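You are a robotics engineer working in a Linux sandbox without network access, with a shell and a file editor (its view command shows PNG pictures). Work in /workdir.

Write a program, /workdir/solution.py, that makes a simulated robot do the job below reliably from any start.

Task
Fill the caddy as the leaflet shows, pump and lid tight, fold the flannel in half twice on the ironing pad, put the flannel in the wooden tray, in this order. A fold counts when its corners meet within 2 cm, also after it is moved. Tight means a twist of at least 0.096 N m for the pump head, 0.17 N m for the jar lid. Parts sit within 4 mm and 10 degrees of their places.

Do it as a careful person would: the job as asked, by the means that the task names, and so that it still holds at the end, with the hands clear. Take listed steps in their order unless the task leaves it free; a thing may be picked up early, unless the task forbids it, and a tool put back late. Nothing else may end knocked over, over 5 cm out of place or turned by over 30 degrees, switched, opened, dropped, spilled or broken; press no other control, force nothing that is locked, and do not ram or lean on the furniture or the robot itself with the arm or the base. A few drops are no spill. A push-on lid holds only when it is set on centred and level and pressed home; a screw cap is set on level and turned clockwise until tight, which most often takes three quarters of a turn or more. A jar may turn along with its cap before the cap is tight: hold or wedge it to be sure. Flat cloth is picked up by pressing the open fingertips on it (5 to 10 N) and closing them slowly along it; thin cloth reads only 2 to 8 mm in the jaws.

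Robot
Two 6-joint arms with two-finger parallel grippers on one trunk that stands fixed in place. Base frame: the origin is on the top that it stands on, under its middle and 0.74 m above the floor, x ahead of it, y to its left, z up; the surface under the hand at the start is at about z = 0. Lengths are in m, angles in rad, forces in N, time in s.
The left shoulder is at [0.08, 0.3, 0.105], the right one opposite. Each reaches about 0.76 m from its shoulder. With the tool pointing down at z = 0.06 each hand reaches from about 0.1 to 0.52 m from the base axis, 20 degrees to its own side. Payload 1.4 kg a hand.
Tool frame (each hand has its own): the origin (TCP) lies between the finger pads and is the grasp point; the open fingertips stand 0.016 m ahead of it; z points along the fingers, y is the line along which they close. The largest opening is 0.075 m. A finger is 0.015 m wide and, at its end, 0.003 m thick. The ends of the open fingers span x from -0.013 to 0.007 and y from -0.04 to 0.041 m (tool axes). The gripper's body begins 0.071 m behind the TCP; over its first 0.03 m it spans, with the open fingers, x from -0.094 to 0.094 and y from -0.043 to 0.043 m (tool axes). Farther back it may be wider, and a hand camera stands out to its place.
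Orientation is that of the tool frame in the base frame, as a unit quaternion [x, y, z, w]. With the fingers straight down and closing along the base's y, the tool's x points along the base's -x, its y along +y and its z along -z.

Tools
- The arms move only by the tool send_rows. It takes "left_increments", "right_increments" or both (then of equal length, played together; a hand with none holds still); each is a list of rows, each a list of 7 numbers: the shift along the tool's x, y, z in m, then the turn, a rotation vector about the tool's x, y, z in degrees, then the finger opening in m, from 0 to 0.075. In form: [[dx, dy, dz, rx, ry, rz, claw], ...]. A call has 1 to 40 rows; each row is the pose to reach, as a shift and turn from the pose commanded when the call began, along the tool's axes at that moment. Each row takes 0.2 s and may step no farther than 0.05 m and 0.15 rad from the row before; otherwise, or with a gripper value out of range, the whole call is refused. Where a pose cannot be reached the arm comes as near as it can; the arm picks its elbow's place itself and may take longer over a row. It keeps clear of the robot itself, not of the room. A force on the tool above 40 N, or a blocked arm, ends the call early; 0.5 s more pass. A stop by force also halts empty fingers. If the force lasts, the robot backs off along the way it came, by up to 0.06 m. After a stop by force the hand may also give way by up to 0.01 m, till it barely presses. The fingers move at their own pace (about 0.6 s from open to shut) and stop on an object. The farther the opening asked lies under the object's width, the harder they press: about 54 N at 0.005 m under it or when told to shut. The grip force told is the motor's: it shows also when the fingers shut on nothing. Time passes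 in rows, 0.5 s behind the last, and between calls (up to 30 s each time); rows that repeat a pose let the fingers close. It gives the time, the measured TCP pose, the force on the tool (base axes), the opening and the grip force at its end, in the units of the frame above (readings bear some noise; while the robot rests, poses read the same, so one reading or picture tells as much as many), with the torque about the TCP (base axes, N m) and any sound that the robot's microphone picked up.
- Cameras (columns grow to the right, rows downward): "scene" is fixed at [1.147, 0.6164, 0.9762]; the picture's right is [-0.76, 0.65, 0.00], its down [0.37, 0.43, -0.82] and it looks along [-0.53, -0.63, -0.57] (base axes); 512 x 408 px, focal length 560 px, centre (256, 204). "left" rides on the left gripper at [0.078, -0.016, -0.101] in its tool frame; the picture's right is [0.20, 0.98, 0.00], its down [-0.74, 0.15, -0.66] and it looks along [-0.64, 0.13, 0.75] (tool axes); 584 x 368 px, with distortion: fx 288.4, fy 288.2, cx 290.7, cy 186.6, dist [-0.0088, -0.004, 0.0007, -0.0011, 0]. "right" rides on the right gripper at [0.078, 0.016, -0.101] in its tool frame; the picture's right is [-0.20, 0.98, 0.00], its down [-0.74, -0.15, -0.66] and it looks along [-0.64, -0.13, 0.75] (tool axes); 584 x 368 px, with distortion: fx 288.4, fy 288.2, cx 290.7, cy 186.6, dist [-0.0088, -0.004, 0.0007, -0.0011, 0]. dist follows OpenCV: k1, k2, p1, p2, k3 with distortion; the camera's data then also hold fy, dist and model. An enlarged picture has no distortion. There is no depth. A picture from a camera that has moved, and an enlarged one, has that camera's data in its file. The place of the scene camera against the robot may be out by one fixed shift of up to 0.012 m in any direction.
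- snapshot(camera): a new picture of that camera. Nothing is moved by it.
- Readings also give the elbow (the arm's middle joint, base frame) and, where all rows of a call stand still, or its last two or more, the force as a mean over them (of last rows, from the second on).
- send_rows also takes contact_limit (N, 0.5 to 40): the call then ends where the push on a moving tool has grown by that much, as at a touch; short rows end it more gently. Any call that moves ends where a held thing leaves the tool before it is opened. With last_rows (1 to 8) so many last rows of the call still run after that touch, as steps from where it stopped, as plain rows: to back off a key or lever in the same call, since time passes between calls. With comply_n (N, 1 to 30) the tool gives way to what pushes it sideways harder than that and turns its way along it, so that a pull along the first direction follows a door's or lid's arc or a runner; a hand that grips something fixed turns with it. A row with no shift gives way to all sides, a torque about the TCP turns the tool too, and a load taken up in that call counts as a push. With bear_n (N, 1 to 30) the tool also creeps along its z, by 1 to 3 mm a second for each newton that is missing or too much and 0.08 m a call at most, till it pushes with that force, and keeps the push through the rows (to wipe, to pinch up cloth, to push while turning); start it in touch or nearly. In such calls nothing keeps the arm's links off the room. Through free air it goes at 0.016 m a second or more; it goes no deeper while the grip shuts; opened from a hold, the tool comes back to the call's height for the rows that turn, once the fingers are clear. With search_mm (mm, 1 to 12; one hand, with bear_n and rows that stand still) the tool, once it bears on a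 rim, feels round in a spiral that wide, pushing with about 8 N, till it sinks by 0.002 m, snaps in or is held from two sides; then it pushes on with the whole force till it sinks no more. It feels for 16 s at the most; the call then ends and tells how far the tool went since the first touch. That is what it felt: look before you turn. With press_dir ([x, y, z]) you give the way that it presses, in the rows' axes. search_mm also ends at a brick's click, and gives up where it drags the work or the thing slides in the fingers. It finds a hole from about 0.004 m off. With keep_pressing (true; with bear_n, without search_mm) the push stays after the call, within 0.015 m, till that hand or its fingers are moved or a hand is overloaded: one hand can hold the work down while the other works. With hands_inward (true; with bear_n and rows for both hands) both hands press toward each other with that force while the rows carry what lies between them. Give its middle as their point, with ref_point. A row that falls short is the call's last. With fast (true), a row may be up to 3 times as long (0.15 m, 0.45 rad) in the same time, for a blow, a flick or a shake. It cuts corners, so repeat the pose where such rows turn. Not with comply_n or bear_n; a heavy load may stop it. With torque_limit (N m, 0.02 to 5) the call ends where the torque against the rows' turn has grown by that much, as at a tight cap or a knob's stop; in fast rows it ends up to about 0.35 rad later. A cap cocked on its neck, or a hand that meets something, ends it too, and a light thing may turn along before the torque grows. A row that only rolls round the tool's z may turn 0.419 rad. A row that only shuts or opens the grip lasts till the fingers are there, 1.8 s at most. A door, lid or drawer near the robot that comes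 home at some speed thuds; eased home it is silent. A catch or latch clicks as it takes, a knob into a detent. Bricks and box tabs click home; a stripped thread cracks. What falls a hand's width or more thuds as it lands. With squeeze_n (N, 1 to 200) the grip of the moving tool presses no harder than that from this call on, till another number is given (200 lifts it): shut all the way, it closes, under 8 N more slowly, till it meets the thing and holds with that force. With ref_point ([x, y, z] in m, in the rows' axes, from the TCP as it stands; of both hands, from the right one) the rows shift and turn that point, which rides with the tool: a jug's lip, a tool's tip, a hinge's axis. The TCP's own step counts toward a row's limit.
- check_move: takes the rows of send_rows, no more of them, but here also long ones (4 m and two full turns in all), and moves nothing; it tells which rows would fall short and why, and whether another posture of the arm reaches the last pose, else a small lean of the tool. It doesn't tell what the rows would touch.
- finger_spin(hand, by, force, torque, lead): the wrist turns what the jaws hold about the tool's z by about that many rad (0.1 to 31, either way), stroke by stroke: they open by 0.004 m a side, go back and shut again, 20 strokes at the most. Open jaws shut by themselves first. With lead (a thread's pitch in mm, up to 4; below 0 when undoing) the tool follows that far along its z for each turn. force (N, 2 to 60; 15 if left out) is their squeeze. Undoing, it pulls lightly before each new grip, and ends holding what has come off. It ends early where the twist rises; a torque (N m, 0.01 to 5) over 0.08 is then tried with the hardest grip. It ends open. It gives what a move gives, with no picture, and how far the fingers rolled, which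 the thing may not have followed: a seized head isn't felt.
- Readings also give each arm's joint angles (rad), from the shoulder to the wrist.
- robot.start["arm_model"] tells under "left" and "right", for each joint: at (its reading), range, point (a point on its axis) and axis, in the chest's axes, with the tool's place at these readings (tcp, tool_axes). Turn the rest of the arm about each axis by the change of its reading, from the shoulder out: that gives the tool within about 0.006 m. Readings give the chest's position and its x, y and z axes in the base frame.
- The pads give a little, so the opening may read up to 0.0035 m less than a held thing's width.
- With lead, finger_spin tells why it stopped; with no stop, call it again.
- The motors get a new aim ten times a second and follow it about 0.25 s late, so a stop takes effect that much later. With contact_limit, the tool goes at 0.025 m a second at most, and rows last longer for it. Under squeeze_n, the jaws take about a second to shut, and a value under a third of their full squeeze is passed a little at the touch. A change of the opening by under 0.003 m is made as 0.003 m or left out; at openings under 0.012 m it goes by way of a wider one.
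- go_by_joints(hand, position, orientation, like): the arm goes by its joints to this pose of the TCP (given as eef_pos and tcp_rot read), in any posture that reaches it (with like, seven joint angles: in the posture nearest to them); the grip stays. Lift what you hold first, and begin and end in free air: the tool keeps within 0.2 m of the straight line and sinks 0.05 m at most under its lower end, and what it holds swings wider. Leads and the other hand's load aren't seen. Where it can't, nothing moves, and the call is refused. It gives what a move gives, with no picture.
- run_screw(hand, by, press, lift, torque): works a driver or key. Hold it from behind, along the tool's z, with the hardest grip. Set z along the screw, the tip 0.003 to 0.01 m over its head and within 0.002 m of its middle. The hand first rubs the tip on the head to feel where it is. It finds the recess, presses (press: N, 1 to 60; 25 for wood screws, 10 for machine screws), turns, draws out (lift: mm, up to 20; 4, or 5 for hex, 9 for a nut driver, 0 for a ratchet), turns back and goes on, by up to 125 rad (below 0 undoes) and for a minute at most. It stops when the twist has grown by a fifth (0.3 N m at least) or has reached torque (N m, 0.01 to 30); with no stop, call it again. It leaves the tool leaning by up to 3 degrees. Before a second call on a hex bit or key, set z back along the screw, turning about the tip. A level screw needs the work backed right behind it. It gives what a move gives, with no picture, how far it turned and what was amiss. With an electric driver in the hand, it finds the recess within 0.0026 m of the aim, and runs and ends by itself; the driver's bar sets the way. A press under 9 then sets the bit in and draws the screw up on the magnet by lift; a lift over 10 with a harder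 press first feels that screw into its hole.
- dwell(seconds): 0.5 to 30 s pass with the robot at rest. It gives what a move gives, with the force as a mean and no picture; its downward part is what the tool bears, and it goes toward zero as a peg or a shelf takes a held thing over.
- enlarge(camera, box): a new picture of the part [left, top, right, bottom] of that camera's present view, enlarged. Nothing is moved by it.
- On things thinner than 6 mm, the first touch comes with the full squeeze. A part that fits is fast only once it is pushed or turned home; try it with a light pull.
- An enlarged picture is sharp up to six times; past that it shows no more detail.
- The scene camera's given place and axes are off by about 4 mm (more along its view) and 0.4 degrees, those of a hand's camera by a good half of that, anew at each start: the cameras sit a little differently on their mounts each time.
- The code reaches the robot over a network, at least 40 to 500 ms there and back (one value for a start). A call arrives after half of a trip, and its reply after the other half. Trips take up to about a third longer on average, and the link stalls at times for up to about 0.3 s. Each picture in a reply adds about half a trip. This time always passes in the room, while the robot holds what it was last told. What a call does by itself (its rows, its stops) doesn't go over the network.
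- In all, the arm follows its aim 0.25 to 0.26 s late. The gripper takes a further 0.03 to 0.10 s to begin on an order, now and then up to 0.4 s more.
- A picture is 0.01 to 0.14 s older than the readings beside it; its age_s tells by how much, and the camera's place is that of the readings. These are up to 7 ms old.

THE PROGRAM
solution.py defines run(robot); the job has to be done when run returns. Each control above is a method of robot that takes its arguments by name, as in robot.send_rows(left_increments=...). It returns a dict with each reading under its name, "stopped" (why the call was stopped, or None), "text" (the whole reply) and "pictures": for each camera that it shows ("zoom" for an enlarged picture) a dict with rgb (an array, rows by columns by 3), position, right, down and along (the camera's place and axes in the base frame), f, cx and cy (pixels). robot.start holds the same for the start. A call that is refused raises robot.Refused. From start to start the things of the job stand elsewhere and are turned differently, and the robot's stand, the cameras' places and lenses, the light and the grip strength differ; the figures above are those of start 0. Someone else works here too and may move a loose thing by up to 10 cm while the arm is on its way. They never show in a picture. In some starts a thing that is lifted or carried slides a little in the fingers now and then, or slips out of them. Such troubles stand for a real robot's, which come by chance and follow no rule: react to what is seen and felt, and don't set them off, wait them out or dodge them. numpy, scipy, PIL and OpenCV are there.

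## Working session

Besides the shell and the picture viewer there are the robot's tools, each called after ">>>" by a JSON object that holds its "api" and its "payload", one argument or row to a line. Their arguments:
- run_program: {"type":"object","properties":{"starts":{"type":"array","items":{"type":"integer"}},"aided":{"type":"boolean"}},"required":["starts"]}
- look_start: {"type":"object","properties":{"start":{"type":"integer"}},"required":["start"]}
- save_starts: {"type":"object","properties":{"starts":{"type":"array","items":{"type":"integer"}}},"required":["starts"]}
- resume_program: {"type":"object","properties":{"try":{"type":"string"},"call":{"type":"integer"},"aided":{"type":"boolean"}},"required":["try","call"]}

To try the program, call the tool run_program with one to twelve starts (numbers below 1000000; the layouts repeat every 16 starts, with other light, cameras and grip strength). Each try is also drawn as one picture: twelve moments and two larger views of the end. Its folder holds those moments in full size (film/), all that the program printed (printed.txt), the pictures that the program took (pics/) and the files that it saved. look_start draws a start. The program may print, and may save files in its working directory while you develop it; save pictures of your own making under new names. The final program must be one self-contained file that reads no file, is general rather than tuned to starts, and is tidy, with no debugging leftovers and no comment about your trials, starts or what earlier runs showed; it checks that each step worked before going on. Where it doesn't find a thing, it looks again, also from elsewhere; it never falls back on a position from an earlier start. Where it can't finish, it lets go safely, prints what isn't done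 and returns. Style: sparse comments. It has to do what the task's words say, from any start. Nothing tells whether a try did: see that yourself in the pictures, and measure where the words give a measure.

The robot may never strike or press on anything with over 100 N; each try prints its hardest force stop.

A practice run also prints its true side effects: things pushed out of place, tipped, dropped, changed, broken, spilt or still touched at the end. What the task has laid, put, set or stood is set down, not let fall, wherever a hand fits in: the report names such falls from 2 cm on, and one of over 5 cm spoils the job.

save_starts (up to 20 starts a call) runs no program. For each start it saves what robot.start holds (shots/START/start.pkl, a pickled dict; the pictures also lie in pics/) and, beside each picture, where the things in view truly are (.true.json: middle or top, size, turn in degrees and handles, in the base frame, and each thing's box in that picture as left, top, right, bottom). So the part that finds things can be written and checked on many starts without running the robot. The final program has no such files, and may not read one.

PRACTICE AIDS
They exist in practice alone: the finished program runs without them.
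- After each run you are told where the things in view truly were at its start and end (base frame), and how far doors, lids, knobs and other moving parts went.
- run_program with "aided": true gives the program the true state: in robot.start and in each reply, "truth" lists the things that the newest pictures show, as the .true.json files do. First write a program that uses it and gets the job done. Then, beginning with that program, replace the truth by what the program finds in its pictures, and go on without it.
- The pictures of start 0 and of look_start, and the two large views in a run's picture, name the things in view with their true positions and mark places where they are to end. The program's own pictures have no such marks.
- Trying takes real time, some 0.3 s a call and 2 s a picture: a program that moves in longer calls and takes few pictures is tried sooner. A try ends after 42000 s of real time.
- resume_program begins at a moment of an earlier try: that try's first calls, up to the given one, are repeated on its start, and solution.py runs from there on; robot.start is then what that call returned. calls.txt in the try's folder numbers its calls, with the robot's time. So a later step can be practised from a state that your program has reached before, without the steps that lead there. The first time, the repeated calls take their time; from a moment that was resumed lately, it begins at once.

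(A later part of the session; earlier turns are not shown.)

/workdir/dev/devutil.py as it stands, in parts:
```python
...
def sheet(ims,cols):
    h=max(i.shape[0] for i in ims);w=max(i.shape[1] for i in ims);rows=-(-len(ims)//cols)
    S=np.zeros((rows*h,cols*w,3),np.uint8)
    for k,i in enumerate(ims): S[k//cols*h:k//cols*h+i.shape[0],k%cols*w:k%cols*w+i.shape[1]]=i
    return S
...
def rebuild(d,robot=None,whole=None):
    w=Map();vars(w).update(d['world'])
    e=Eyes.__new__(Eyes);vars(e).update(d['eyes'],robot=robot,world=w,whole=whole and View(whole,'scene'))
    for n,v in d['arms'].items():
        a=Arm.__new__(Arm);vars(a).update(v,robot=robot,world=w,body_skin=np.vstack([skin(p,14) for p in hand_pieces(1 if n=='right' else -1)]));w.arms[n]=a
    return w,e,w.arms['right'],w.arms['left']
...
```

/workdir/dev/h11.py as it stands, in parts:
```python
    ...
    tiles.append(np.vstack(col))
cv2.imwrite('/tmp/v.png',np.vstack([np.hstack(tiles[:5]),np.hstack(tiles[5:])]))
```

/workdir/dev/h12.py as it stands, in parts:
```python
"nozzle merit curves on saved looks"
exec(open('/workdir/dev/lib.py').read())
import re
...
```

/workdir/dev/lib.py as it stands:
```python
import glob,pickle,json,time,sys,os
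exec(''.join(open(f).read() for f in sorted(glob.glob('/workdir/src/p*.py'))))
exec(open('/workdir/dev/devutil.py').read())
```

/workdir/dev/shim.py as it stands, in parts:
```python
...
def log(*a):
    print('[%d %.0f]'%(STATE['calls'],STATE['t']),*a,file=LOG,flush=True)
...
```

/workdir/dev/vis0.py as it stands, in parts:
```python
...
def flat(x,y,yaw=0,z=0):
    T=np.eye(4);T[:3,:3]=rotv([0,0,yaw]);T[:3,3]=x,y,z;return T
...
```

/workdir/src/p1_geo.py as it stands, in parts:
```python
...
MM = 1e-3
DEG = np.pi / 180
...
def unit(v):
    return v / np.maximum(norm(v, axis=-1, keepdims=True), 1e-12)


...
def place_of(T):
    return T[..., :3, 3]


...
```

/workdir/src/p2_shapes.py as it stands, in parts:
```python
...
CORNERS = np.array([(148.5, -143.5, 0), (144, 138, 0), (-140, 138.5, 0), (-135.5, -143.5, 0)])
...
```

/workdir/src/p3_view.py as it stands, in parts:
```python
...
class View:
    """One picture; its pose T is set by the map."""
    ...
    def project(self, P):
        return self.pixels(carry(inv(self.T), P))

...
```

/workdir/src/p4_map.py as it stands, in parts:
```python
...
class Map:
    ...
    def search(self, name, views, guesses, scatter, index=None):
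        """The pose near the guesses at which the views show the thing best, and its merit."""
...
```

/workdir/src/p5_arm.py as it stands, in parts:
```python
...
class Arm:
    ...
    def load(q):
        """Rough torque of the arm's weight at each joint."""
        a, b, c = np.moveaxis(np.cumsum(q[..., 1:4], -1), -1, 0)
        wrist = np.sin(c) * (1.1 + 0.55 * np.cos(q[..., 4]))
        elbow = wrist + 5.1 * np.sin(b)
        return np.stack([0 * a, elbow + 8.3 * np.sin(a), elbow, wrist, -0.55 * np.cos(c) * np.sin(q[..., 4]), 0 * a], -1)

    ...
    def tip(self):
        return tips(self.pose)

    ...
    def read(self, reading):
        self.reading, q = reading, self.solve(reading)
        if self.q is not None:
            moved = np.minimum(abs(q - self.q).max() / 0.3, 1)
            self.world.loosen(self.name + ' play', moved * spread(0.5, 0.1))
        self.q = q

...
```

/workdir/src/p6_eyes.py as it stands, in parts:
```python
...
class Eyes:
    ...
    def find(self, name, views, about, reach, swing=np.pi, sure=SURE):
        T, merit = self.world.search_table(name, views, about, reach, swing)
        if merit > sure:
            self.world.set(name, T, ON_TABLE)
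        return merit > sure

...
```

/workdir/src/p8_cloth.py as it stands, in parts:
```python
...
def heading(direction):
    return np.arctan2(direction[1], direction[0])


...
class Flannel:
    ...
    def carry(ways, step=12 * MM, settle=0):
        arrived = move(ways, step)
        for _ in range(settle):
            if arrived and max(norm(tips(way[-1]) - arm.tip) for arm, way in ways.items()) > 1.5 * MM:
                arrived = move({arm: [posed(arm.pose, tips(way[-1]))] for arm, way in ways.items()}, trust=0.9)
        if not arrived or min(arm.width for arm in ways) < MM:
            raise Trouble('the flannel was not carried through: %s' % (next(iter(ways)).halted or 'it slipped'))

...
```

View /workdir/runs/045_start135/shots.jpg

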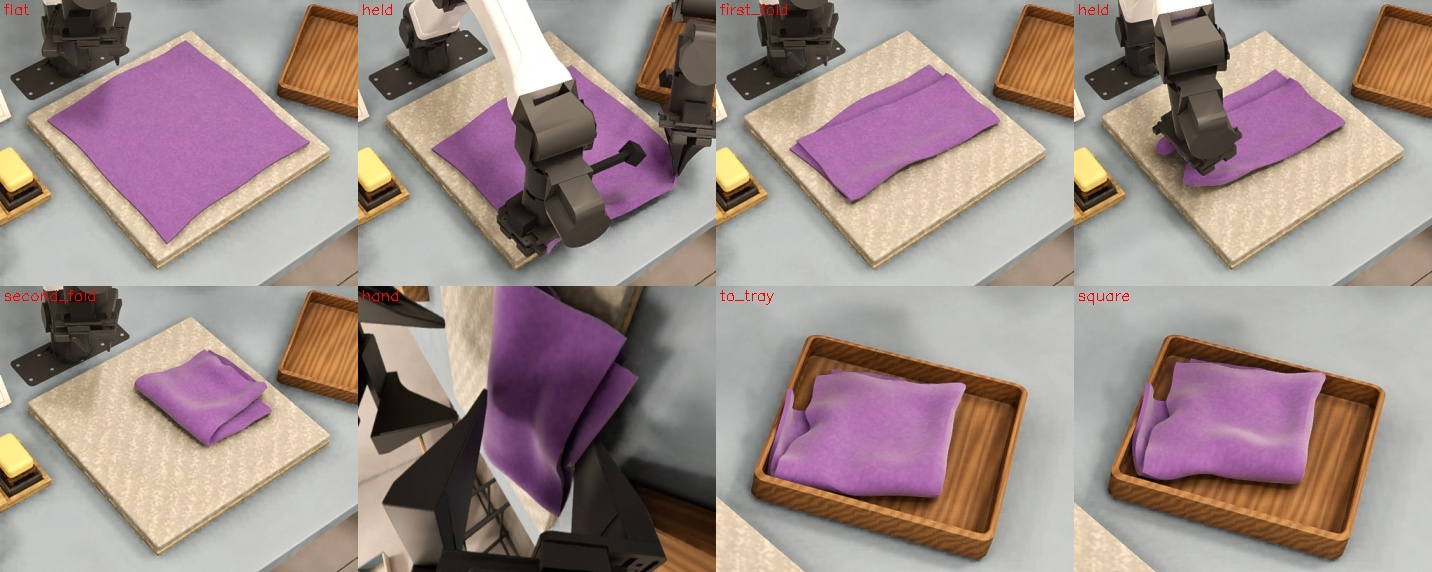

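```bash
cd /workdir; for s in 135 140 143; do echo == $s; awk '/> first_fold/{p=1} p{print} /F1/{if(p)exit}' runs/045_start$s/log.txt | grep -vE 'look#|CKPT|route' | tail -22 | cut -c1-215; done
```

```text
== 135
[530 832] @ nip l [-16,-26] w3.1
[531 834]    send_rows 7 {} r p[ 430.3 -356.    50.6] F[-2.7  0.3  0.1] M[0.02 0.01 0.02] w57.2 g0  
[532 835]    send_rows 1 {} r p[ 431.2 -356.5   49.2] F[-0.5  0.5  0.7] M[0.02 0.02 0.03] w57.2 g0  
[533 837]    send_rows 8 {'bear_n': 6, 'press_dir': [-0.02, 0.03, 1.0], 'squeeze_n': 40} r p[ 432.5 -356.2   40.7] F[2.  0.  6.3] M[-0.04  0.24  0.04] w57.2 g0  
[534 839]    send_rows 8 {'bear_n': 6, 'press_dir': [-0.02, 0.02, 1.0], 'squeeze_n': 40} r p[ 412.5 -358.1   42.4] F[ 2.5 -1.2  7.2] M[-0.03  0.09  0.06] w4.2 g53  
[534 839] @ nip r [-18,-1] w4.2
[536 841]    send_rows 1 {} l p[ 403.5 -164.3   48.7] F[ 3.5 -4.2  5. ] M[0.04 0.09 0.07] w2.9 g37 r p[ 406.  -355.5   43.9] F[-3.3  0.9 -1.2] M[ 0.03 -0.05 -0.02] w4.4 g37  
[537 843]    send_rows 7 {} l p[ 453.2 -155.8   49.5] F[ 0.3 -2.6  3.2] M[0.03 0.08 0.08] w2.9 g37 r p[ 467.5 -354.5   51.4] F[-6.7  1.6 -1.9] M[ 0.03 -0.14  0.  ] w4.4 g37  
[538 844]    send_rows 2 {} l p[ 471.5 -148.3   45.7] F[-4.4  3.  -0.4] M[-0.02  0.04  0.03] w2.9 g36 r p[ 472.3 -352.1   54.1] F[-3.2  1.6 -0.1] M[ 0.03 -0.07 -0.03] w4.4 g37  
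[539 844] # held [[484,-389,35],[476,-141,20],[221,-129,25],[236,-408,25]]
[539 844] corner [238,-411,0] from guess [-1,-2]
[539 844] corner [227,-136,0] from guess [0,6]
[540 845]    send_rows 3 {} l p[ 458.6 -147.4   63.6] F[ 2.  -1.2 -0.1] M[-0.06  0.   -0.02] w2.9 g37 r p[ 455.8 -351.2   67.1] F[ 3.4 -0.4  0. ] M[ 0.05 -0.06 -0.05] w4.4 g37  
[541 850]    send_rows 19 {} l p[ 260.  -153.8   53.9] F[ 1.6 -2.4  1.4] M[0.01 0.12 0.02] w2.6 g36 r p[ 261.4 -361.5   60.2] F[ 2.  -1.5  1.8] M[-0.01  0.21 -0.06] w4.4 g37  
[542 850]    send_rows 1 {} l p[ 261.6 -154.3   54. ] F[-0.1 -1.2  1. ] M[-0.05  0.04  0.07] w2.6 g36 r p[ 264.6 -360.    61. ] F[-2.3  1.3 -1. ] M[0.02 0.1  0.11] w4.4 g37  
[544 852]    send_rows 3 {} l p[ 261.8 -154.1   54.3] F[ 0.5 -0.7  1.3] M[-0.03  0.04  0.  ] w29.6 g0 r p[ 264.7 -361.1   60.4] F[ 0.7 -0.5 -0.2] M[0.01 0.06 0.  ] w30.4 g0  
[545 854]    send_rows 7 {} r p[ 244.5 -362.6  128. ] F[-0.2  0.7 -1.2] M[-0.04  0.02  0.01] w30.4 g0  
[546 856]    send_rows 7 {} l p[ 245.  -133.1  114.6] F[ 0.1  0.3 -1. ] M[-0.06  0.04  0.  ] w29.6 g0  
[547 862]    send_rows 23 {} l p[251.1 292.9 136.7] F[4.2 0.7 1.2] M[-0.01 -0.01 -0.08] w29.6 g0  
[548 864]    send_rows 11 {} r p[ 196.  -332.1  143.5] F[-0.1  1.7 -2.2] M[-0.03 -0.02 -0.1 ] w30.4 g0  
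[552 864] # first_fold [[232,-394,31],[261,-130,43],[219,-128,25],[235,-408,25]]
[552 864] @ F1 [[2,-14],[-42,4]]
== 140
[557 920]    send_rows 1 {} r p[ 447.1 -397.7   45.2] F[-0.2 -0.2 -1. ] M[0.03 0.04 0.01] w56.7 g0  
[558 922]    send_rows 1 {} r p[ 448.1 -399.3   43.7] F[-0.9  0.8  0.5] M[-0.02 -0.01 -0.05] w56.7 g0  
[559 924]    send_rows 8 {'bear_n': 6, 'press_dir': [-0.0, 0.07, 1.0], 'squeeze_n': 40} r p[ 448.5 -398.8   39.3] F[ 3.9 -2.   5.7] M[-0.02  0.24  0.01] w56.7 g0  
[560 927]    send_rows 8 {'bear_n': 6, 'press_dir': [0.0, 0.07, 1.0], 'squeeze_n': 40} r p[ 428.  -400.2   40.1] F[1.9 0.3 4.9] M[0.02 0.05 0.  ] w4.7 g32  
[560 927] @ nip r [-19,0] w4.7
[562 928]    send_rows 1 {} l p[ 413.5 -200.7   47.1] F[-2.1  3.5  1.1] M[-0.03 -0.02  0.04] w5.3 g35 r p[ 423.2 -398.6   43.2] F[-2.5  0.5  0.3] M[ 0.01 -0.05  0.01] w4.7 g32  
[563 930]    send_rows 6 {} l p[ 455.2 -186.9   46.6] F[ 1.  -2.8  1.7] M[0.01 0.09 0.08] w5.3 g35 r p[ 467.9 -399.    49.3] F[-0.7 -0.5 -0.3] M[ 0.04  0.06 -0.05] w4.7 g32  
[564 932]    send_rows 2 {} l p[ 461.4 -186.4   49.2] F[ 4.8 -8.   1.9] M[-0.02  0.08  0.04] w5.3 g35 r p[ 473.3 -398.2   54.4] F[-3.   1.1 -1.6] M[-0.02  0.   -0.02] w4.7 g33  
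[565 932] # held [[485,-435,38],[466,-194,28],[214,-173,25],[235,-451,25]]
[565 932] corner [235,-446,0] from guess [-2,4]
[565 932] corner [218,-171,0] from guess [0,-2]
[566 933]    send_rows 3 {} l p[ 446.8 -184.9   63.2] F[-2.7  3.2 -1.8] M[-0.08  0.02 -0.04] w5.3 g35 r p[ 456.  -396.5   65.7] F[-3.9  2.7 -1.4] M[-0.02 -0.02 -0.06] w4.7 g33  
[567 938]    send_rows 19 {} l p[ 255.5 -191.4   65.4] F[-0.6  1.  -0.4] M[-0.12  0.04  0.11] w4.7 g31 r p[ 267.5 -396.9   50.6] F[ 0.1  4.9 -0.5] M[-0.05  0.11 -0.06] w4.3 g32  
[568 939]    send_rows 1 {} l p[ 252.3 -190.6   62.1] F[ 0.1 -4.4  0.3] M[-0.04  0.05  0.02] w4.7 g31 r p[ 265.3 -396.5   50.4] F[ 1.2  1.2 -0.2] M[-0.02  0.08 -0.01] w4.3 g32  
[569 940]    send_rows 1 {} l p[ 251.4 -190.6   62.4] F[ 0.9 -5.1 -0.3] M[-0.07  0.05 -0.03] w4.7 g32 r p[ 264.6 -396.6   52.4] F[-0.2  4.8 -2.2] M[-0.05  0.1  -0.05] w4.3 g32  
[571 946]    send_rows 3 {} l p[ 251.9 -187.9   60.8] F[ 0.  -2.1  1.5] M[-0.05  0.05 -0.01] w29.5 g0 r p[ 265.3 -398.8   53. ] F[-0.1  0.6  0.6] M[0.09 0.05 0.  ] w30.4 g0  
[572 949]    send_rows 7 {} r p[ 243.2 -404.2  121.2] F[ 1.3 -0.1 -2.7] M[-0.09 -0.02 -0.04] w30.4 g0  
[573 951]    send_rows 7 {} l p[ 236.2 -166.6  119.7] F[-0.1  2.5 -1.2] M[-0.06 -0.01 -0.03] w29.8 g0  
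[574 956]    send_rows 23 {} l p[245.3 304.  145.6] F[-0.3 -0.1  1.4] M[-0.02 -0.06 -0.09] w29.8 g0  
[575 959]    send_rows 11 {} r p[ 199.3 -341.2  138. ] F[-0.8 -0.6 -1.1] M[ 0.   -0.04  0.03] w30.4 g0  
[579 959] # first_fold [[216,-431,30],[231,-171,44],[214,-172,25],[237,-452,25]]
[579 959] @ F1 [[20,-22],[-17,0]]
== 143
[623 1055]    send_rows 1 {} r p[ 434.9 -406.4   45.2] F[-4.6  2.3 -1.3] M[ 0.03 -0.04  0.04] w57.0 g0  
[624 1056]    send_rows 1 {} r p[ 435.7 -407.7   44.8] F[-1.6  0.8 -0.2] M[-0.03 -0.03  0.02] w57.0 g0  
[625 1058]    send_rows 8 {'bear_n': 6, 'press_dir': [0.04, 0.03, 1.0], 'squeeze_n': 40} r p[ 436.6 -408.4   38.2] F[ 4.2 -1.7  8.3] M[-0.06  0.14 -0.02] w57.0 g0  
[626 1060]    send_rows 8 {'bear_n': 6, 'press_dir': [0.04, 0.03, 1.0], 'squeeze_n': 40} r p[ 415.6 -410.2   39.7] F[-1.4  1.   6.5] M[0.05 0.07 0.02] w4.2 g55  
[626 1060] @ nip r [-19,-1] w4.2
[628 1062]    send_rows 1 {} l p[ 398.7 -208.8   50.5] F[-5.7  7.1  1. ] M[0.06 0.01 0.04] w5.3 g36 r p[ 410.3 -408.    42.3] F[-3.4  1.6 -0.8] M[ 0.05 -0.04  0.02] w4.4 g37  
[629 1064]    send_rows 6 {} l p[ 451.4 -200.    50.7] F[-7.4  8.  -1.7] M[-0.04  0.03  0.06] w5.3 g36 r p[ 471.3 -405.5   47.6] F[-5.3  2.  -1.3] M[ 0.01 -0.08  0.01] w4.4 g36  
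[630 1065]    send_rows 2 {} l p[ 461.  -193.9   52.3] F[-4.   3.7 -0.7] M[0.01 0.   0.05] w5.3 g36 r p[ 473.8 -405.1   54.8] F[ 4.7 -0.5  1.3] M[-0.03 -0.01  0.02] w4.4 g36  
[631 1065] # held [[487,-437,38],[470,-196,27],[218,-179,25],[238,-458,25]]
[631 1065] corner [237,-457,0] from guess [-2,1]
[631 1065] corner [220,-180,0] from guess [0,2]
[632 1067]    send_rows 3 {} l p[ 446.2 -192.7   66.4] F[ 3.9 -5.2  0.9] M[-0.03  0.05  0.01] w5.3 g36 r p[ 455.  -402.4   67.8] F[ 3.6 -0.2  0.4] M[ 0.01 -0.04 -0.05] w4.4 g36  
[633 1072]    send_rows 19 {} l p[ 252.6 -207.3   66.8] F[ 0.7 -3.8  1.5] M[-0.06  0.08  0.08] w4.9 g34 r p[ 258.  -410.    55.1] F[ 1.2 -2.9  0.8] M[-0.06  0.2  -0.01] w4.2 g36  
[634 1073]    send_rows 1 {} l p[ 250.2 -205.4   64.9] F[ 1.1 -7.1  0.4] M[-0.02  0.09  0.02] w4.9 g34 r p[ 258.  -412.5   53.5] F[-0.1  4.5 -0.7] M[-0.03  0.11 -0.02] w4.2 g35  
[635 1074]    send_rows 1 {} l p[ 250.1 -205.2   64.9] F[-0.1 -2.8  0.5] M[-0.05  0.05  0.05] w4.9 g34 r p[ 258.9 -413.4   54.9] F[ 0.4  2.5 -0.5] M[-0.01  0.08  0.  ] w4.2 g35  
[637 1076]    send_rows 3 {} l p[ 249.5 -201.9   60.9] F[-0.1 -1.4  0.4] M[-0.09  0.07 -0.02] w29.8 g0 r p[ 263.5 -421.6   58.7] F[ 0.2  0.3 -0.1] M[ 0.02 -0.04 -0.02] w30.2 g0  
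[638 1078]    send_rows 7 {} r p[ 239.5 -425.1  124.6] F[ 1.5  3.1 -2.2] M[-0.04  0.04 -0.04] w30.2 g0  
[639 1080]    send_rows 7 {} l p[ 232.7 -178.6  118.3] F[ 0.1  5.2 -1.8] M[-0.04 -0.02 -0.04] w29.9 g0  
[640 1085]    send_rows 23 {} l p[250.1 300.8 140.4] F[ 2.1 -1.   0.7] M[0.04 0.03 0.03] w29.9 g0  
[641 1088]    send_rows 11 {} r p[ 197.9 -345.5  141.8] F[-0.7 -1.2 -0.5] M[ 0.04 -0.02 -0.03] w30.2 g0  
[645 1088] # first_fold [[221,-439,29],[227,-175,44],[220,-177,25],[239,-458,25]]
[645 1088] @ F1 [[17,-20],[-7,-2]]
```

```bash
cd /workdir; cat > /tmp/f1.py <<'EOF'
import glob,re,numpy as np,json
rows=[]
for f in sorted(glob.glob('runs/0[34]*_start*/log.txt')):
    if int(f[5:8])<39: continue
    s=open(f).read()
    i=s.find('> first_fold');j=s.find('@ F1')
    if i<0 or j<0: continue
    seg=s[i:j+60]
    nl=re.findall(r'nip l (\S+) w(\S+)',seg);nr=re.findall(r'nip r (\S+) w(\S+)',seg)
    F=json.loads(re.search(r'@ F1 (\S+)',seg)[1])
    sec=re.search(r'@ SEC (\S+) \*\*(\d+)',s);sq=re.search(r'@ SQU (\S+) \*\*(\d+)',s)
    held=json.loads(re.findall(r'# held (\S+)',seg)[-1]);ff=json.loads(re.findall(r'# first_fold (\S+)',seg)[-1])
    two=[l for l in seg.split('\n') if ' l p[' in l and ' r p[' in l]
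    g=lambda s:[np.array(x.split(),float) for x in re.findall(r'[pF]\[([^\]]*)\]',s)]
    a,b=g(two[-2]),g(two[-1])
    print(f[5:8],f[14:-8].rjust(3),'L',nl[-1][1],'R',nr[-1][1],'F1',str(F).replace(' ','').ljust(22),'z',ff[0][2],ff[1][2],'hz',held[1][2],'y',held[2][1],'spr',((b[0]-a[0])[1]-(b[2]-a[2])[1]).round(),'SEC',sec and sec[2],'SQ',sq and sq[2])
EOF
python /tmp/f1.py
```

```text
040  80 L 5.1 R 4.4 F1 [[3,-16],[-14,-3]]     z 31 44 hz 28 y -115 spr 6.0 SEC 10 SQ None
040  81 L 5.0 R 4.0 F1 [[1,-14],[-2,-1]]      z 31 44 hz 34 y -168 spr 7.0 SEC 22 SQ None
040  82 L 4.3 R 4.3 F1 [[10,-15],[-14,1]]     z 31 44 hz 29 y -127 spr 6.0 SEC 16 SQ None
040  83 L 5.1 R 4.2 F1 [[5,-14],[-9,1]]       z 31 45 hz 30 y -126 spr 5.0 SEC 13 SQ None
040  84 L 5.3 R 4.3 F1 [[7,-17],[-9,-3]]      z 31 44 hz 34 y -115 spr 7.0 SEC 13 SQ None
040  86 L 5.2 R 4.1 F1 [[5,-14],[-9,1]]       z 31 45 hz 29 y -120 spr 4.0 SEC 14 SQ None
040  87 L 5.5 R 3.9 F1 [[10,-18],[-11,1]]     z 31 44 hz 33 y -128 spr -0.0 SEC 15 SQ None
040  88 L 5.2 R 4.1 F1 [[6,-15],[-17,0]]      z 31 44 hz 30 y -119 spr 6.0 SEC 15 SQ None
040  89 L 4.2 R 4.2 F1 [[15,-19],[-3,-3]]     z 29 41 hz 32 y -175 spr 11.0 SEC 17 SQ None
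040  90 L 4.1 R 4.4 F1 [[12,-20],[-7,-9]]     z 30 43 hz 28 y -151 spr 5.0 SEC 17 SQ None
040  91 L 4.2 R 4.2 F1 [[15,-17],[-3,-5]]     z 29 42 hz 34 y -103 spr 7.0 SEC 15 SQ None
041  80 L 5.1 R 4.4 F1 [[2,-13],[-8,2]]       z 31 44 hz 31 y -113 spr 3.0 SEC 11 SQ None
041  81 L 5.0 R 4.3 F1 [[-2,-9],[-1,3]]       z 31 44 hz 33 y -166 spr 4.0 SEC 15 SQ None
041  82 L 5.1 R 4.3 F1 [[5,-12],[-10,1]]      z 31 44 hz 32 y -128 spr 5.0 SEC 17 SQ None
041  83 L 5.1 R 4.4 F1 [[7,-12],[-5,3]]       z 31 46 hz 29 y -127 spr 7.0 SEC 14 SQ None
041  84 L 5.3 R 4.3 F1 [[7,-14],[-7,-1]]      z 31 44 hz 34 y -116 spr 2.0 SEC 14 SQ None
041  85 L 5.0 R 4.0 F1 [[3,-10],[-8,4]]       z 30 45 hz 36 y -109 spr 2.0 SEC 14 SQ None
041  86 L 4.4 R 4.1 F1 [[8,-11],[-12,6]]      z 31 44 hz 37 y -123 spr 5.0 SEC 12 SQ None
041  87 L 4.4 R 4.2 F1 [[6,-9],[-8,6]]        z 31 44 hz 33 y -127 spr 4.0 SEC 17 SQ None
041  88 L 5.2 R 4.1 F1 [[6,-16],[-15,-3]]     z 31 44 hz 30 y -120 spr 4.0 SEC 20 SQ None
041  91 L 5.4 R 4.2 F1 [[10,-14],[1,1]]       z 30 44 hz 31 y -100 spr 4.0 SEC 14 SQ None
041  93 L 5.2 R 4.2 F1 [[9,-11],[-2,2]]       z 32 45 hz 31 y -107 spr 7.0 SEC 15 SQ None
041  94 L 5.3 R 4.0 F1 [[-2,-11],[-11,8]]     z 31 45 hz 27 y -107 spr 2.0 SEC 13 SQ None
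042 101 L 4.3 R 4.3 F1 [[14,-19],[-5,2]]      z 31 39 hz 30 y -113 spr 4.0 SEC 20 SQ 18
042 102 L 4.6 R 4.2 F1 [[9,-12],[-10,5]]      z 31 44 hz 27 y -124 spr 2.0 SEC 21 SQ 53
042 103 L 5.5 R 4.1 F1 [[11,-18],[-7,2]]      z 30 44 hz 31 y -125 spr 10.0 SEC 31 SQ 36
042 104 L 5.0 R 4.3 F1 [[10,-12],[0,5]]       z 31 44 hz 34 y -123 spr 3.0 SEC 14 SQ 34
042 106 L 4.3 R 4.3 F1 [[11,-15],[-5,-3]]     z 31 41 hz 31 y -151 spr 7.0 SEC 13 SQ 16
042  97 L 4.1 R 4.3 F1 [[9,-13],[13,2]]       z 32 40 hz 28 y -173 spr 3.0 SEC 16 SQ 23
042  99 L 4.9 R 4.4 F1 [[5,-16],[-11,-1]]     z 31 44 hz 29 y -125 spr 5.0 SEC 16 SQ 12
043 108 L 3.9 R 4.1 F1 [[8,-20],[-29,0]]      z 30 45 hz 31 y -176 spr 6.0 SEC 27 SQ 23
043 109 L 5.3 R 4.0 F1 [[13,-19],[-7,-3]]     z 29 42 hz 28 y -112 spr 17.0 SEC 13 SQ 12
043 110 L 5.1 R 4.2 F1 [[4,-14],[-13,1]]      z 31 45 hz 34 y -110 spr 2.0 SEC 12 SQ 10
043 111 L 5.0 R 4.5 F1 [[6,-13],[-7,-3]]      z 31 46 hz 31 y -175 spr 11.0 SEC 12 SQ 8
043 112 L 4.9 R 4.6 F1 [[1,-12],[-7,3]]       z 31 45 hz 37 y -116 spr 1.0 SEC 13 SQ 14
043 113 L 5.1 R 4.2 F1 [[10,-15],[-8,3]]      z 30 47 hz 35 y -166 spr 3.0 SEC 14 SQ 54
043 114 L 4.4 R 4.4 F1 [[10,-14],[-4,2]]      z 30 42 hz 28 y -127 spr 4.0 SEC 13 SQ None
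043 115 L 5.1 R 4.2 F1 [[3,-9],[-7,6]]        z 31 46 hz 31 y -124 spr 6.0 SEC 11 SQ 4
043 116 L 5.0 R 4.1 F1 [[7,-12],[-2,-2]]      z 31 44 hz 37 y -114 spr 3.0 SEC 15 SQ 11
043 117 L 5.1 R 4.0 F1 [[3,-18],[-13,-3]]     z 31 44 hz 35 y -113 spr 4.0 SEC 12 SQ 44
043 118 L 5.2 R 4.1 F1 [[4,-13],[-4,4]]       z 31 45 hz 30 y -119 spr 7.0 SEC 11 SQ 15
043 119 L 5.0 R 4.0 F1 [[4,-12],[-11,5]]      z 30 44 hz 39 y -125 spr 4.0 SEC 17 SQ 21
045 132 L 5.0 R 4.0 F1 [[4,-14],[-10,0]]      z 31 46 hz 28 y -116 spr 6.0 SEC 13 SQ 7
045 133 L 5.1 R 4.2 F1 [[7,-16],[-15,-2]]     z 31 44 hz 28 y -116 spr 5.0 SEC 12 SQ 14
045 134 L 4.7 R 4.0 F1 [[5,-14],[-9,4]]       z 31 45 hz 33 y -126 spr 3.0 SEC 13 SQ 14
045 135 L 3.1 R 4.2 F1 [[2,-14],[-42,4]]      z 31 43 hz 20 y -129 spr 1.0 SEC 39 SQ 102
045 136 L 5.1 R 4.3 F1 [[4,-13],[-4,2]]       z 31 45 hz 33 y -122 spr 8.0 SEC 14 SQ 12
045 137 L 4.3 R 4.3 F1 [[10,-16],[-1,-4]]     z 30 41 hz 32 y -174 spr 7.0 SEC 16 SQ 6
045 138 L 4.2 R 4.4 F1 [[13,-16],[-5,-1]]     z 30 42 hz 34 y -153 spr 5.0 SEC 14 SQ 14
045 139 L 3.8 R 4.2 F1 [[10,-15],[6,-2]]      z 30 38 hz 25 y -103 spr 4.0 SEC 17 SQ 13
045 140 L 5.0 R 4.7 F1 [[20,-22],[-17,0]]     z 30 44 hz 28 y -173 spr 5.0 SEC 22 SQ 20
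045 141 L 5.3 R 4.3 F1 [[11,-15],[-6,-6]]     z 31 44 hz 30 y -111 spr 6.0 SEC 13 SQ 13
045 142 L 5.0 R 4.3 F1 [[-7,-12],[-3,8]]      z 46 45 hz 36 y -106 spr 2.0 SEC 196 SQ 287
045 143 L 5.3 R 4.2 F1 [[17,-20],[-7,-2]]     z 29 44 hz 27 y -179 spr 12.0 SEC 30 SQ 20
```

```bash
cd /workdir; cat > /tmp/c.py <<'EOF'
exec(open('/workdir/dev/lib.py').read())
ims=[]
for f in ['045_start135','043_start108','045_start139','045_start140']:
    for tag in ('flat','held','first_fold'):
        for p in sorted(glob.glob('runs/%s/shot*.pkl'%f),key=lambda s:int(s.split('shot')[-1][:-4])):
            d=pickle.load(open(p,'rb'))
            if d['tag']==tag: break
        w,e,R,L=rebuild(d['state']);v=View(d['picture'],'scene');v.T=w['scene']
        uv=v.project(d['corners'][1:2]+0.01*Z)[0];s=int(0.07*v.f/norm(d['corners'][1]-place_of(v.T)))
        im=cv2.getRectSubPix(np.ascontiguousarray(v.rgb[:,:,::-1]),(2*s,2*s),tuple(map(float,uv)));im=cv2.resize(im,(330,330),interpolation=cv2.INTER_CUBIC)
        im=(255*(im/255.)**0.75).astype(np.uint8);cv2.putText(im,f[-3:]+tag,(3,14),0,0.5,(0,0,255),1);ims.append(im)
cv2.imwrite('/tmp/v.png',sheet([ims[i] for i in (0,3,6,9,1,4,7,10,2,5,8,11)],4))
EOF
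python /tmp/c.py
```

```text
Traceback (most recent call last):
  File "/tmp/c.py", line 9, in <module>
    uv=v.project(d['corners'][1:2]+0.01*Z)[0];s=int(0.07*v.f/norm(d['corners'][1]-place_of(v.T)))
                                                ~~~^^^^^^^^^^^^^^^^^^^^^^^^^^^^^^^^^^^^^^^^^^^^^^
TypeError: only length-1 arrays can be converted to Python scalars
```

View /tmp/v.png

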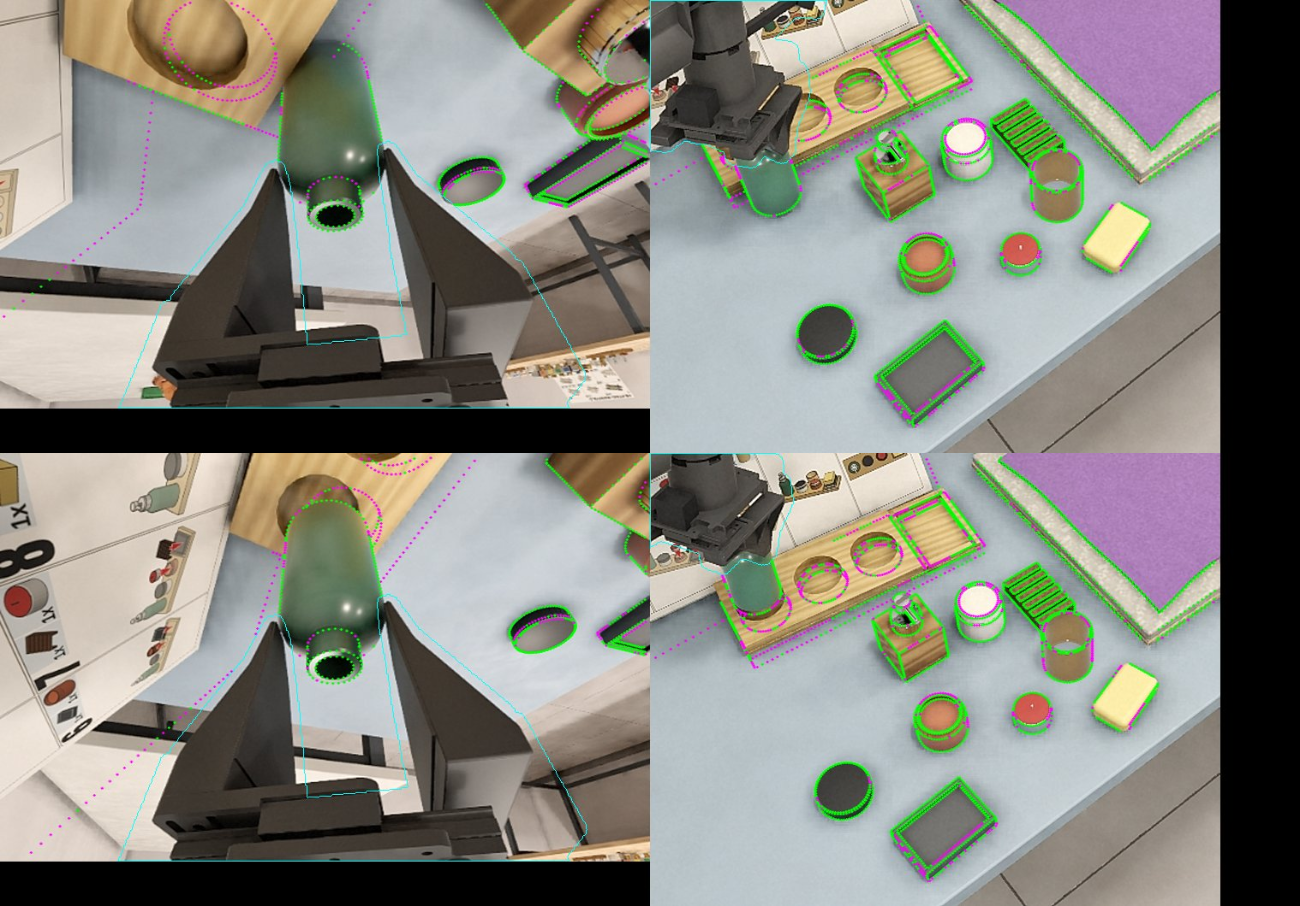

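```bash
cd /workdir; sed -i 's/0.07\*v.f\//0.07*np.mean(v.f)\//' /tmp/c.py; python /tmp/c.py && echo ok
```

```text
ok
```

View /tmp/v.png

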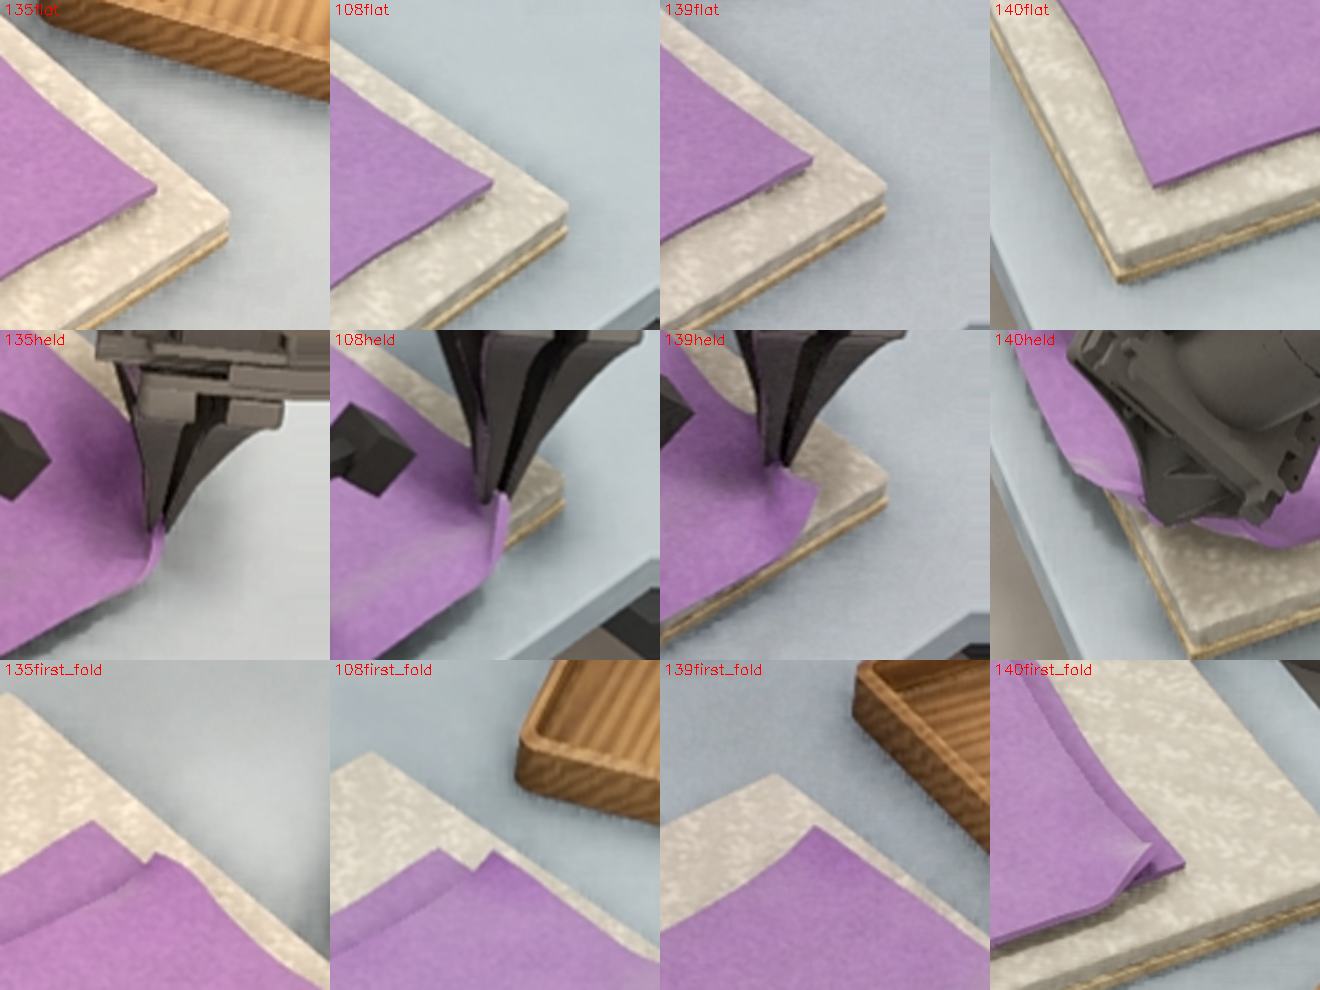

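```bash
cd /workdir; cat > /tmp/f2.py <<'EOF'
import glob,re,numpy as np,json
D=[]
for f in sorted(glob.glob('runs/0[34]*_start*/log.txt')):
    if int(f[5:8])<41: continue
    s=open(f).read()
    i=s.find('> second_fold');j=s.find('@ SEC')
    if i<0 or j<0 or '142' in f: continue
    seg=s[i:j+70]
    F=np.array(json.loads(re.search(r'@ F1 (\S+)',s)[1]));sec=re.search(r'@ SEC (\S+) \*\*(\d+)',s);S=np.array(json.loads(sec[1]))
    nr=re.findall(r'nip r (\S+) w(\S+)',seg)[-1]
    cs=re.findall(r'corner (\S+) from guess (\S+)',seg)
    held=np.array(json.loads(re.findall(r'# held (\S+)',seg)[-1]));ff=np.array(json.loads(re.findall(r'# first_fold (\S+)',s)[-1]))
    d=S[2:].mean(0)-S[:2].mean(0)
    D.append(np.r_[F.ravel(),S[1]-S[0],S[3]-S[2],d,int(sec[2])])
    e=[(np.array(json.loads(c[0]))-t)[:2] for c,t in zip(cs[-3:],(ff[3],ff[2],held[2]))]
    print(f[5:8],f[14:-8].rjust(3),'F1',str(F.tolist()).replace(' ','').ljust(20),'L',S[1]-S[0],'R',S[3]-S[2],'d',d,sec[2],'w',nr[1],'err',*e,cs[-1][1])
D=np.array(D);ok=abs(D[:,2])<25
np.set_printoptions(precision=1,suppress=True,linewidth=200)
print(D[ok].mean(0));print(D[ok].std(0));np.set_printoptions(precision=2);print(np.corrcoef(D[ok].T)[:4])
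EOF
python /tmp/f2.py
```

```text
041  80 F1 [[2,-13],[-8,2]]     L [7 0] R [-1  9] d [1.  5.5] 11 w 11.9 err [-8  9] [ 1 11] [0 7] [1,-3]
041  81 F1 [[-2,-9],[-1,3]]     L [-1  0] R [-2 14] d [-4.5  0. ] 15 w 11.8 err [-10  10] [-10   3] [-11   4] [-1,7]
041  82 F1 [[5,-12],[-10,1]]    L [10  0] R [ 4 11] d [-2.  10.5] 17 w 9.0 err [-12   2] [-4  8] [-6 -1] [0,0]
041  83 F1 [[7,-12],[-5,3]]     L [1 2] R [ 3 14] d [5. 2.] 14 w 9.9 err [-2  1] [-3  5] [7 6] [8,0]
041  84 F1 [[7,-14],[-7,-1]]    L [ 4 -1] R [ 5 12] d [4.5 1.5] 14 w 11.5 err [-5 -1] [7 3] [7 0] [1,-5]
041  85 F1 [[3,-10],[-8,4]]     L [ 6 -1] R [-4 13] d [-6. -1.] 14 w 13.0 err [-3 13] [1 4] [2 4] [-1,5]
041  86 F1 [[8,-11],[-12,6]]    L [9 1] R [ 7 10] d [1.  1.5] 12 w 11.8 err [-12  -1] [1 4] [1 3] [0,-7]
041  87 F1 [[6,-9],[-8,6]]      L [ 5 -1] R [ 5 16] d [1.  0.5] 17 w 11.4 err [-15   1] [-3  6] [-4  6] [0,-7]
041  88 F1 [[6,-16],[-15,-3]]   L [13 -1] R [ 3 11] d [9. 5.] 20 w 11.5 err [-4  3] [14  5] [17  5] [4,-3]
041  91 F1 [[10,-14],[1,1]]     L [-3 -2] R [12  9] d [-3.5  8.5] 14 w 9.0 err [-17   0] [-10   6] [-9  4] [1,-4]
041  93 F1 [[9,-11],[-2,2]]     L [ 2 -2] R [9 9] d [-2.5  9.5] 15 w 9.9 err [-9  0] [3 2] [2 5] [0,-3]
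041  94 F1 [[-2,-11],[-11,8]]   L [7 2] R [-3 12] d [-7. -2.] 13 w 7.7 err [-8  2] [-4  1] [-5  0] [0,6]
042 101 F1 [[14,-19],[-5,2]]    L [ 5 -1] R [17 -3] d [  5. -11.] 20 w 7.1 err [-17  -2] [1 9] [ 3 11] [-4,-10]
042 102 F1 [[9,-12],[-10,5]]    L [7 3] R [ 9 10] d [ 1.  12.5] 21 w 10.8 err [-13   5] [ 1 15] [3 4] [0,0]
042 103 F1 [[11,-18],[-7,2]]    L [3 5] R [-5 31] d [9. 1.] 31 w 12.2 err [-19   2] [-5 -2] [-6 -4] [1,-2]
042 104 F1 [[10,-12],[0,5]]     L [-3 -1] R [ 5 13] d [ 3. -5.] 14 w 12.4 err [-13   3] [-3 -5] [-3 -3] [1,8]
042 106 F1 [[11,-15],[-5,-3]]   L [ 4 -6] R [12  6] d [ 4. -2.] 13 w 8.1 err [-11   1] [3 8] [5 7] [0,-9]
042  97 F1 [[9,-13],[13,2]]     L [-13   0] R [15  6] d [1. 2.] 16 w 8.5 err [-20   6] [-22  11] [-15  15] [0,-6]
042  99 F1 [[5,-16],[-11,-1]]   L [ 9 -1] R [ 0 10] d [ 0.5 10.5] 16 w 11.0 err [-3  1] [6 5] [ 6 -2] [0,0]
043 108 F1 [[8,-20],[-29,0]]    L [27 -5] R [5 3] d [-11.   1.] 27 w 8.5 err [-4  1] [7 8] [8 5] [-1,-9]
043 109 F1 [[13,-19],[-7,-3]]   L [ 8 -5] R [13  2] d [2.5 4.5] 13 w 10.0 err [-10   4] [6 7] [8 7] [-1,-3]
043 110 F1 [[4,-14],[-13,1]]    L [ 9 -1] R [-4 11] d [-0.5  3. ] 12 w 11.8 err [-11   3] [-4  6] [-4  3] [0,-4]
043 111 F1 [[6,-13],[-7,-3]]    L [ 5 -4] R [7 9] d [-1.  -0.5] 12 w 8.1 err [-12   5] [-2 12] [-1  7] [0,-10]
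043 112 F1 [[1,-12],[-7,3]]     L [4 1] R [ 0 13] d [4. 1.] 13 w 7.3 err [-9  9] [0 4] [-1  4] [-2,7]
043 113 F1 [[10,-15],[-8,3]]    L [ 4 -4] R [12  8] d [-2.  0.] 14 w 7.2 err [-14  -4] [-3  2] [-1  2] [0,-10]
043 114 F1 [[10,-14],[-4,2]]    L [ 3 -1] R [12  5] d [2.5 5. ] 13 w 9.2 err [-24  -2] [-8  2] [-6  2] [0,-5]
043 115 F1 [[3,-9],[-7,6]]      L [5 2] R [-2 11] d [-2.5  2.5] 11 w 10.0 err [-2 10] [5 5] [5 3] [1,8]
043 116 F1 [[7,-12],[-2,-2]]    L [0 0] R [ 3 15] d [-1.5  1.5] 15 w 11.6 err [-1  4] [ 5 11] [6 7] [0,-8]
043 117 F1 [[3,-18],[-13,-3]]   L [10 -6] R [-1  7] d [ 2.5 -1.5] 12 w 10.0 err [-10   5] [-1 10] [ 0 13] [-8,-5]
043 118 F1 [[4,-13],[-4,4]]     L [3 2] R [ 1 11] d [-1.   1.5] 11 w 11.9 err [-16   1] [-10   3] [-9  0] [1,-8]
043 119 F1 [[4,-12],[-11,5]]    L [8 3] R [-3  9] d [-2.5 11. ] 17 w 11.5 err [-7  3] [1 4] [1 1] [0,2]
045 132 F1 [[4,-14],[-10,0]]    L [6 0] R [ 1 13] d [5.5 0.5] 13 w 10.8 err [-5  5] [5 8] [5 4] [-1,-5]
045 133 F1 [[7,-16],[-15,-2]]   L [10 -1] R [ 0 12] d [ 2.  -2.5] 12 w 10.7 err [-11   2] [-1  9] [0 5] [0,-6]
045 134 F1 [[5,-14],[-9,4]]     L [6 1] R [ 4 12] d [ 4.  -0.5] 13 w 11.8 err [-17   2] [-7  7] [-7  4] [0,-7]
045 135 F1 [[2,-14],[-42,4]]    L [39 -1] R [-2  8] d [-17.5  -9.5] 39 w 8.6 err [ 1 -1] [10  4] [8 0] [-5,2]
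045 136 F1 [[4,-13],[-4,2]]     L [1 0] R [-4 11] d [-1.5  6.5] 14 w 13.3 err [-3  6] [4 9] [4 5] [0,-4]
045 137 F1 [[10,-16],[-1,-4]]   L [ 0 -5] R [ 9 10] d [ 7.5 -8.5] 16 w 7.9 err [-3  6] [10 15] [15 14] [0,-9]
045 138 F1 [[13,-16],[-5,-1]]   L [ 5 -5] R [14  5] d [2.5 5. ] 14 w 10.0 err [-20   5] [-3  6] [-3  1] [1,0]
045 139 F1 [[10,-15],[6,-2]]    L [-5 -4] R [12  9] d [-0.5 -7.5] 17 w 8.7 err [-17   7] [-13  13] [-11  15] [-3,-12]
045 140 F1 [[20,-22],[-17,0]]   L [14 -7] R [21 -6] d [ 1.5 -1.5] 22 w 8.4 err [-18  11] [ 7 11] [ 8 11] [-1,0]
045 141 F1 [[11,-15],[-6,-6]]   L [ 6 -2] R [11  7] d [-1.5  7.5] 13 w 10.6 err [-11   7] [4 6] [6 4] [0,0]
045 143 F1 [[17,-20],[-7,-2]]   L [ 3 -8] R [14  1] d [  9.5 -20.5] 30 w 11.6 err [-17   1] [ 4 12] [ 7 17] [-5,-10]
[  7.3 -14.   -6.5   1.1   4.4  -1.2   5.3   9.7   1.2   1.4  15.3]
[4.6 3.  5.6 3.3 5.  2.9 6.7 5.6 3.9 6.2 4.4]
[[ 1.   -0.7   0.11 -0.39 -0.05 -0.55  0.83 -0.52  0.45 -0.3   0.51]
 [-0.7   1.    0.22  0.61 -0.26  0.58 -0.49  0.48 -0.57  0.36 -0.47]
 [ 0.11  0.22  1.   -0.02 -0.96 -0.02  0.3   0.03 -0.1  -0.13 -0.04]
 [-0.39  0.61 -0.02  1.   -0.07  0.65 -0.33  0.27 -0.37  0.15 -0.08]]
```

```bash
cd /workdir; cat > /tmp/f3.py <<'EOF'
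exec(open('/workdir/dev/lib.py').read())
import re
D=[]
for f in sorted(glob.glob('runs/04[1235]_start*')):
    s=open(f+'/log.txt').read()
    i=s.find('> first_fold');j=s.find('@ F1')
    if i<0 or j<0 or '142' in f: continue
    seg=s[i:j+60];F=np.array(json.loads(re.search(r'@ F1 (\S+)',seg)[1]))
    sh=[pickle.load(open(p,'rb')) for p in sorted(glob.glob(f+'/shot*.pkl'),key=lambda s:int(s.split('shot')[-1][:-4]))]
    k=[d['tag'] for d in sh].index('first_fold');flat,held,ff=sh[0],sh[k-1],sh[k]
    w0=rebuild(flat['state'])[0];w,e,R,L=rebuild(held['state'])
    u=unit((held['corners'][0]-held['corners'][3])*[1,1,0]);u=unit(np.cross(held['corners'][2]-held['corners'][3],Z));B=np.array([u,np.cross(Z,u)])
    T=w.value['flannel'];off=carry(T,CORNERS*MM)[:,:2].mean(0)-flat['corners'][:,:2].mean(0);off=np.r_[off,0]
    cs=[np.array(json.loads(c))*MM for c in re.findall(r'corner (\S+) from guess',seg)[-2:]]
    two=[l for l in seg.split('\n') if ' l p[' in l and ' r p[' in l]
    g=lambda s:[np.array(x.split(),float) for x in re.findall(r'[pF]\[([^\]]*)\]',s)]
    a,b=g(two[-2]),g(two[-1])
    c=held['corners'];x=np.r_[F.ravel(),B@(cs[0]-off-c[3])/MM,B@(cs[1]-off-c[2])/MM,B@(R.tip-off-c[0])/MM,B@(L.tip-off-c[1])/MM,(R.tip-off-c[3])@u/MM,(L.tip-off-c[2])@u/MM,B@(b[2]-a[2]),B@(b[0]-a[0]),B@(ff['corners'][3]-c[3])/MM,B@(ff['corners'][2]-c[2])/MM,heading(u)/DEG,c[3][1]/MM,R.tip[2]/MM-c[0][2]/MM]
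    D.append(x)
D=np.array(D);names='Ru Rv Lu Lv eRu eRv eLu eLv bRu bRv bLu bLv lenR lenL sRu sRv sLu sLv m3u m3v m2u m2v head y bz'.split()
ok=D[:,2]>-25;C=np.corrcoef(D[ok].T)
for i,n in enumerate(names): print(n.ljust(5),'%6.1f %5.1f '%(D[ok,i].mean(),D[ok,i].std()),C[i,:4].round(2))
np.save('/tmp/D.npy',D)
EOF
python /tmp/f3.py
```

```text
Ru       7.3   4.6  [ 1.   -0.7   0.11 -0.39]
Rv     -14.0   3.0  [-0.7   1.    0.22  0.61]
Lu      -6.5   5.6  [ 0.11  0.22  1.   -0.02]
Lv       1.1   3.3  [-0.39  0.61 -0.02  1.  ]
eRu     -0.8   0.6  [ 0.11 -0.04  0.12  0.05]
eRv      1.2   1.5  [ 0.22 -0.37 -0.04 -0.26]
eLu      0.4   1.3  [ 0.41 -0.5  -0.07 -0.37]
eLv     -0.7   1.6  [ 0.23 -0.31 -0.03 -0.16]
bRu     -8.5   1.9  [-0.06 -0.06  0.04  0.03]
bRv     37.5   1.7  [ 0.05 -0.2   0.1  -0.2 ]
bLu     -0.5   1.7  [ 0.02  0.03 -0.42 -0.05]
bLv     -0.7   3.0  [ 0.12 -0.1  -0.46 -0.01]
lenR   238.6   1.2  [ 0.41 -0.1   0.2  -0.04]
lenL   248.7   1.2  [ 0.38 -0.23  0.34 -0.28]
sRu      1.4   0.9  [ 0.1  -0.08  0.   -0.24]
sRv     -2.1   1.8  [-0.29  0.33  0.09  0.31]
sLu     -0.3   0.5  [ 0.01 -0.02 -0.03  0.16]
sLv      3.1   1.6  [ 0.39 -0.35  0.09 -0.36]
m3u      1.0   0.7  [ 0.24 -0.15 -0.03 -0.11]
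m3v     -0.1   0.5  [-0.27  0.32 -0.09 -0.06]
m2u     -0.0   0.6  [ 0.24 -0.09  0.05  0.01]
m2v      0.4   0.7  [ 0.33 -0.35 -0.04 -0.1 ]
head     3.0   1.8  [-0.04 -0.1   0.06  0.12]
y     -407.6  22.0  [-0.34  0.23 -0.14  0.18]
bz       1.5   1.3  [ 0.23 -0.3   0.07 -0.16]
```

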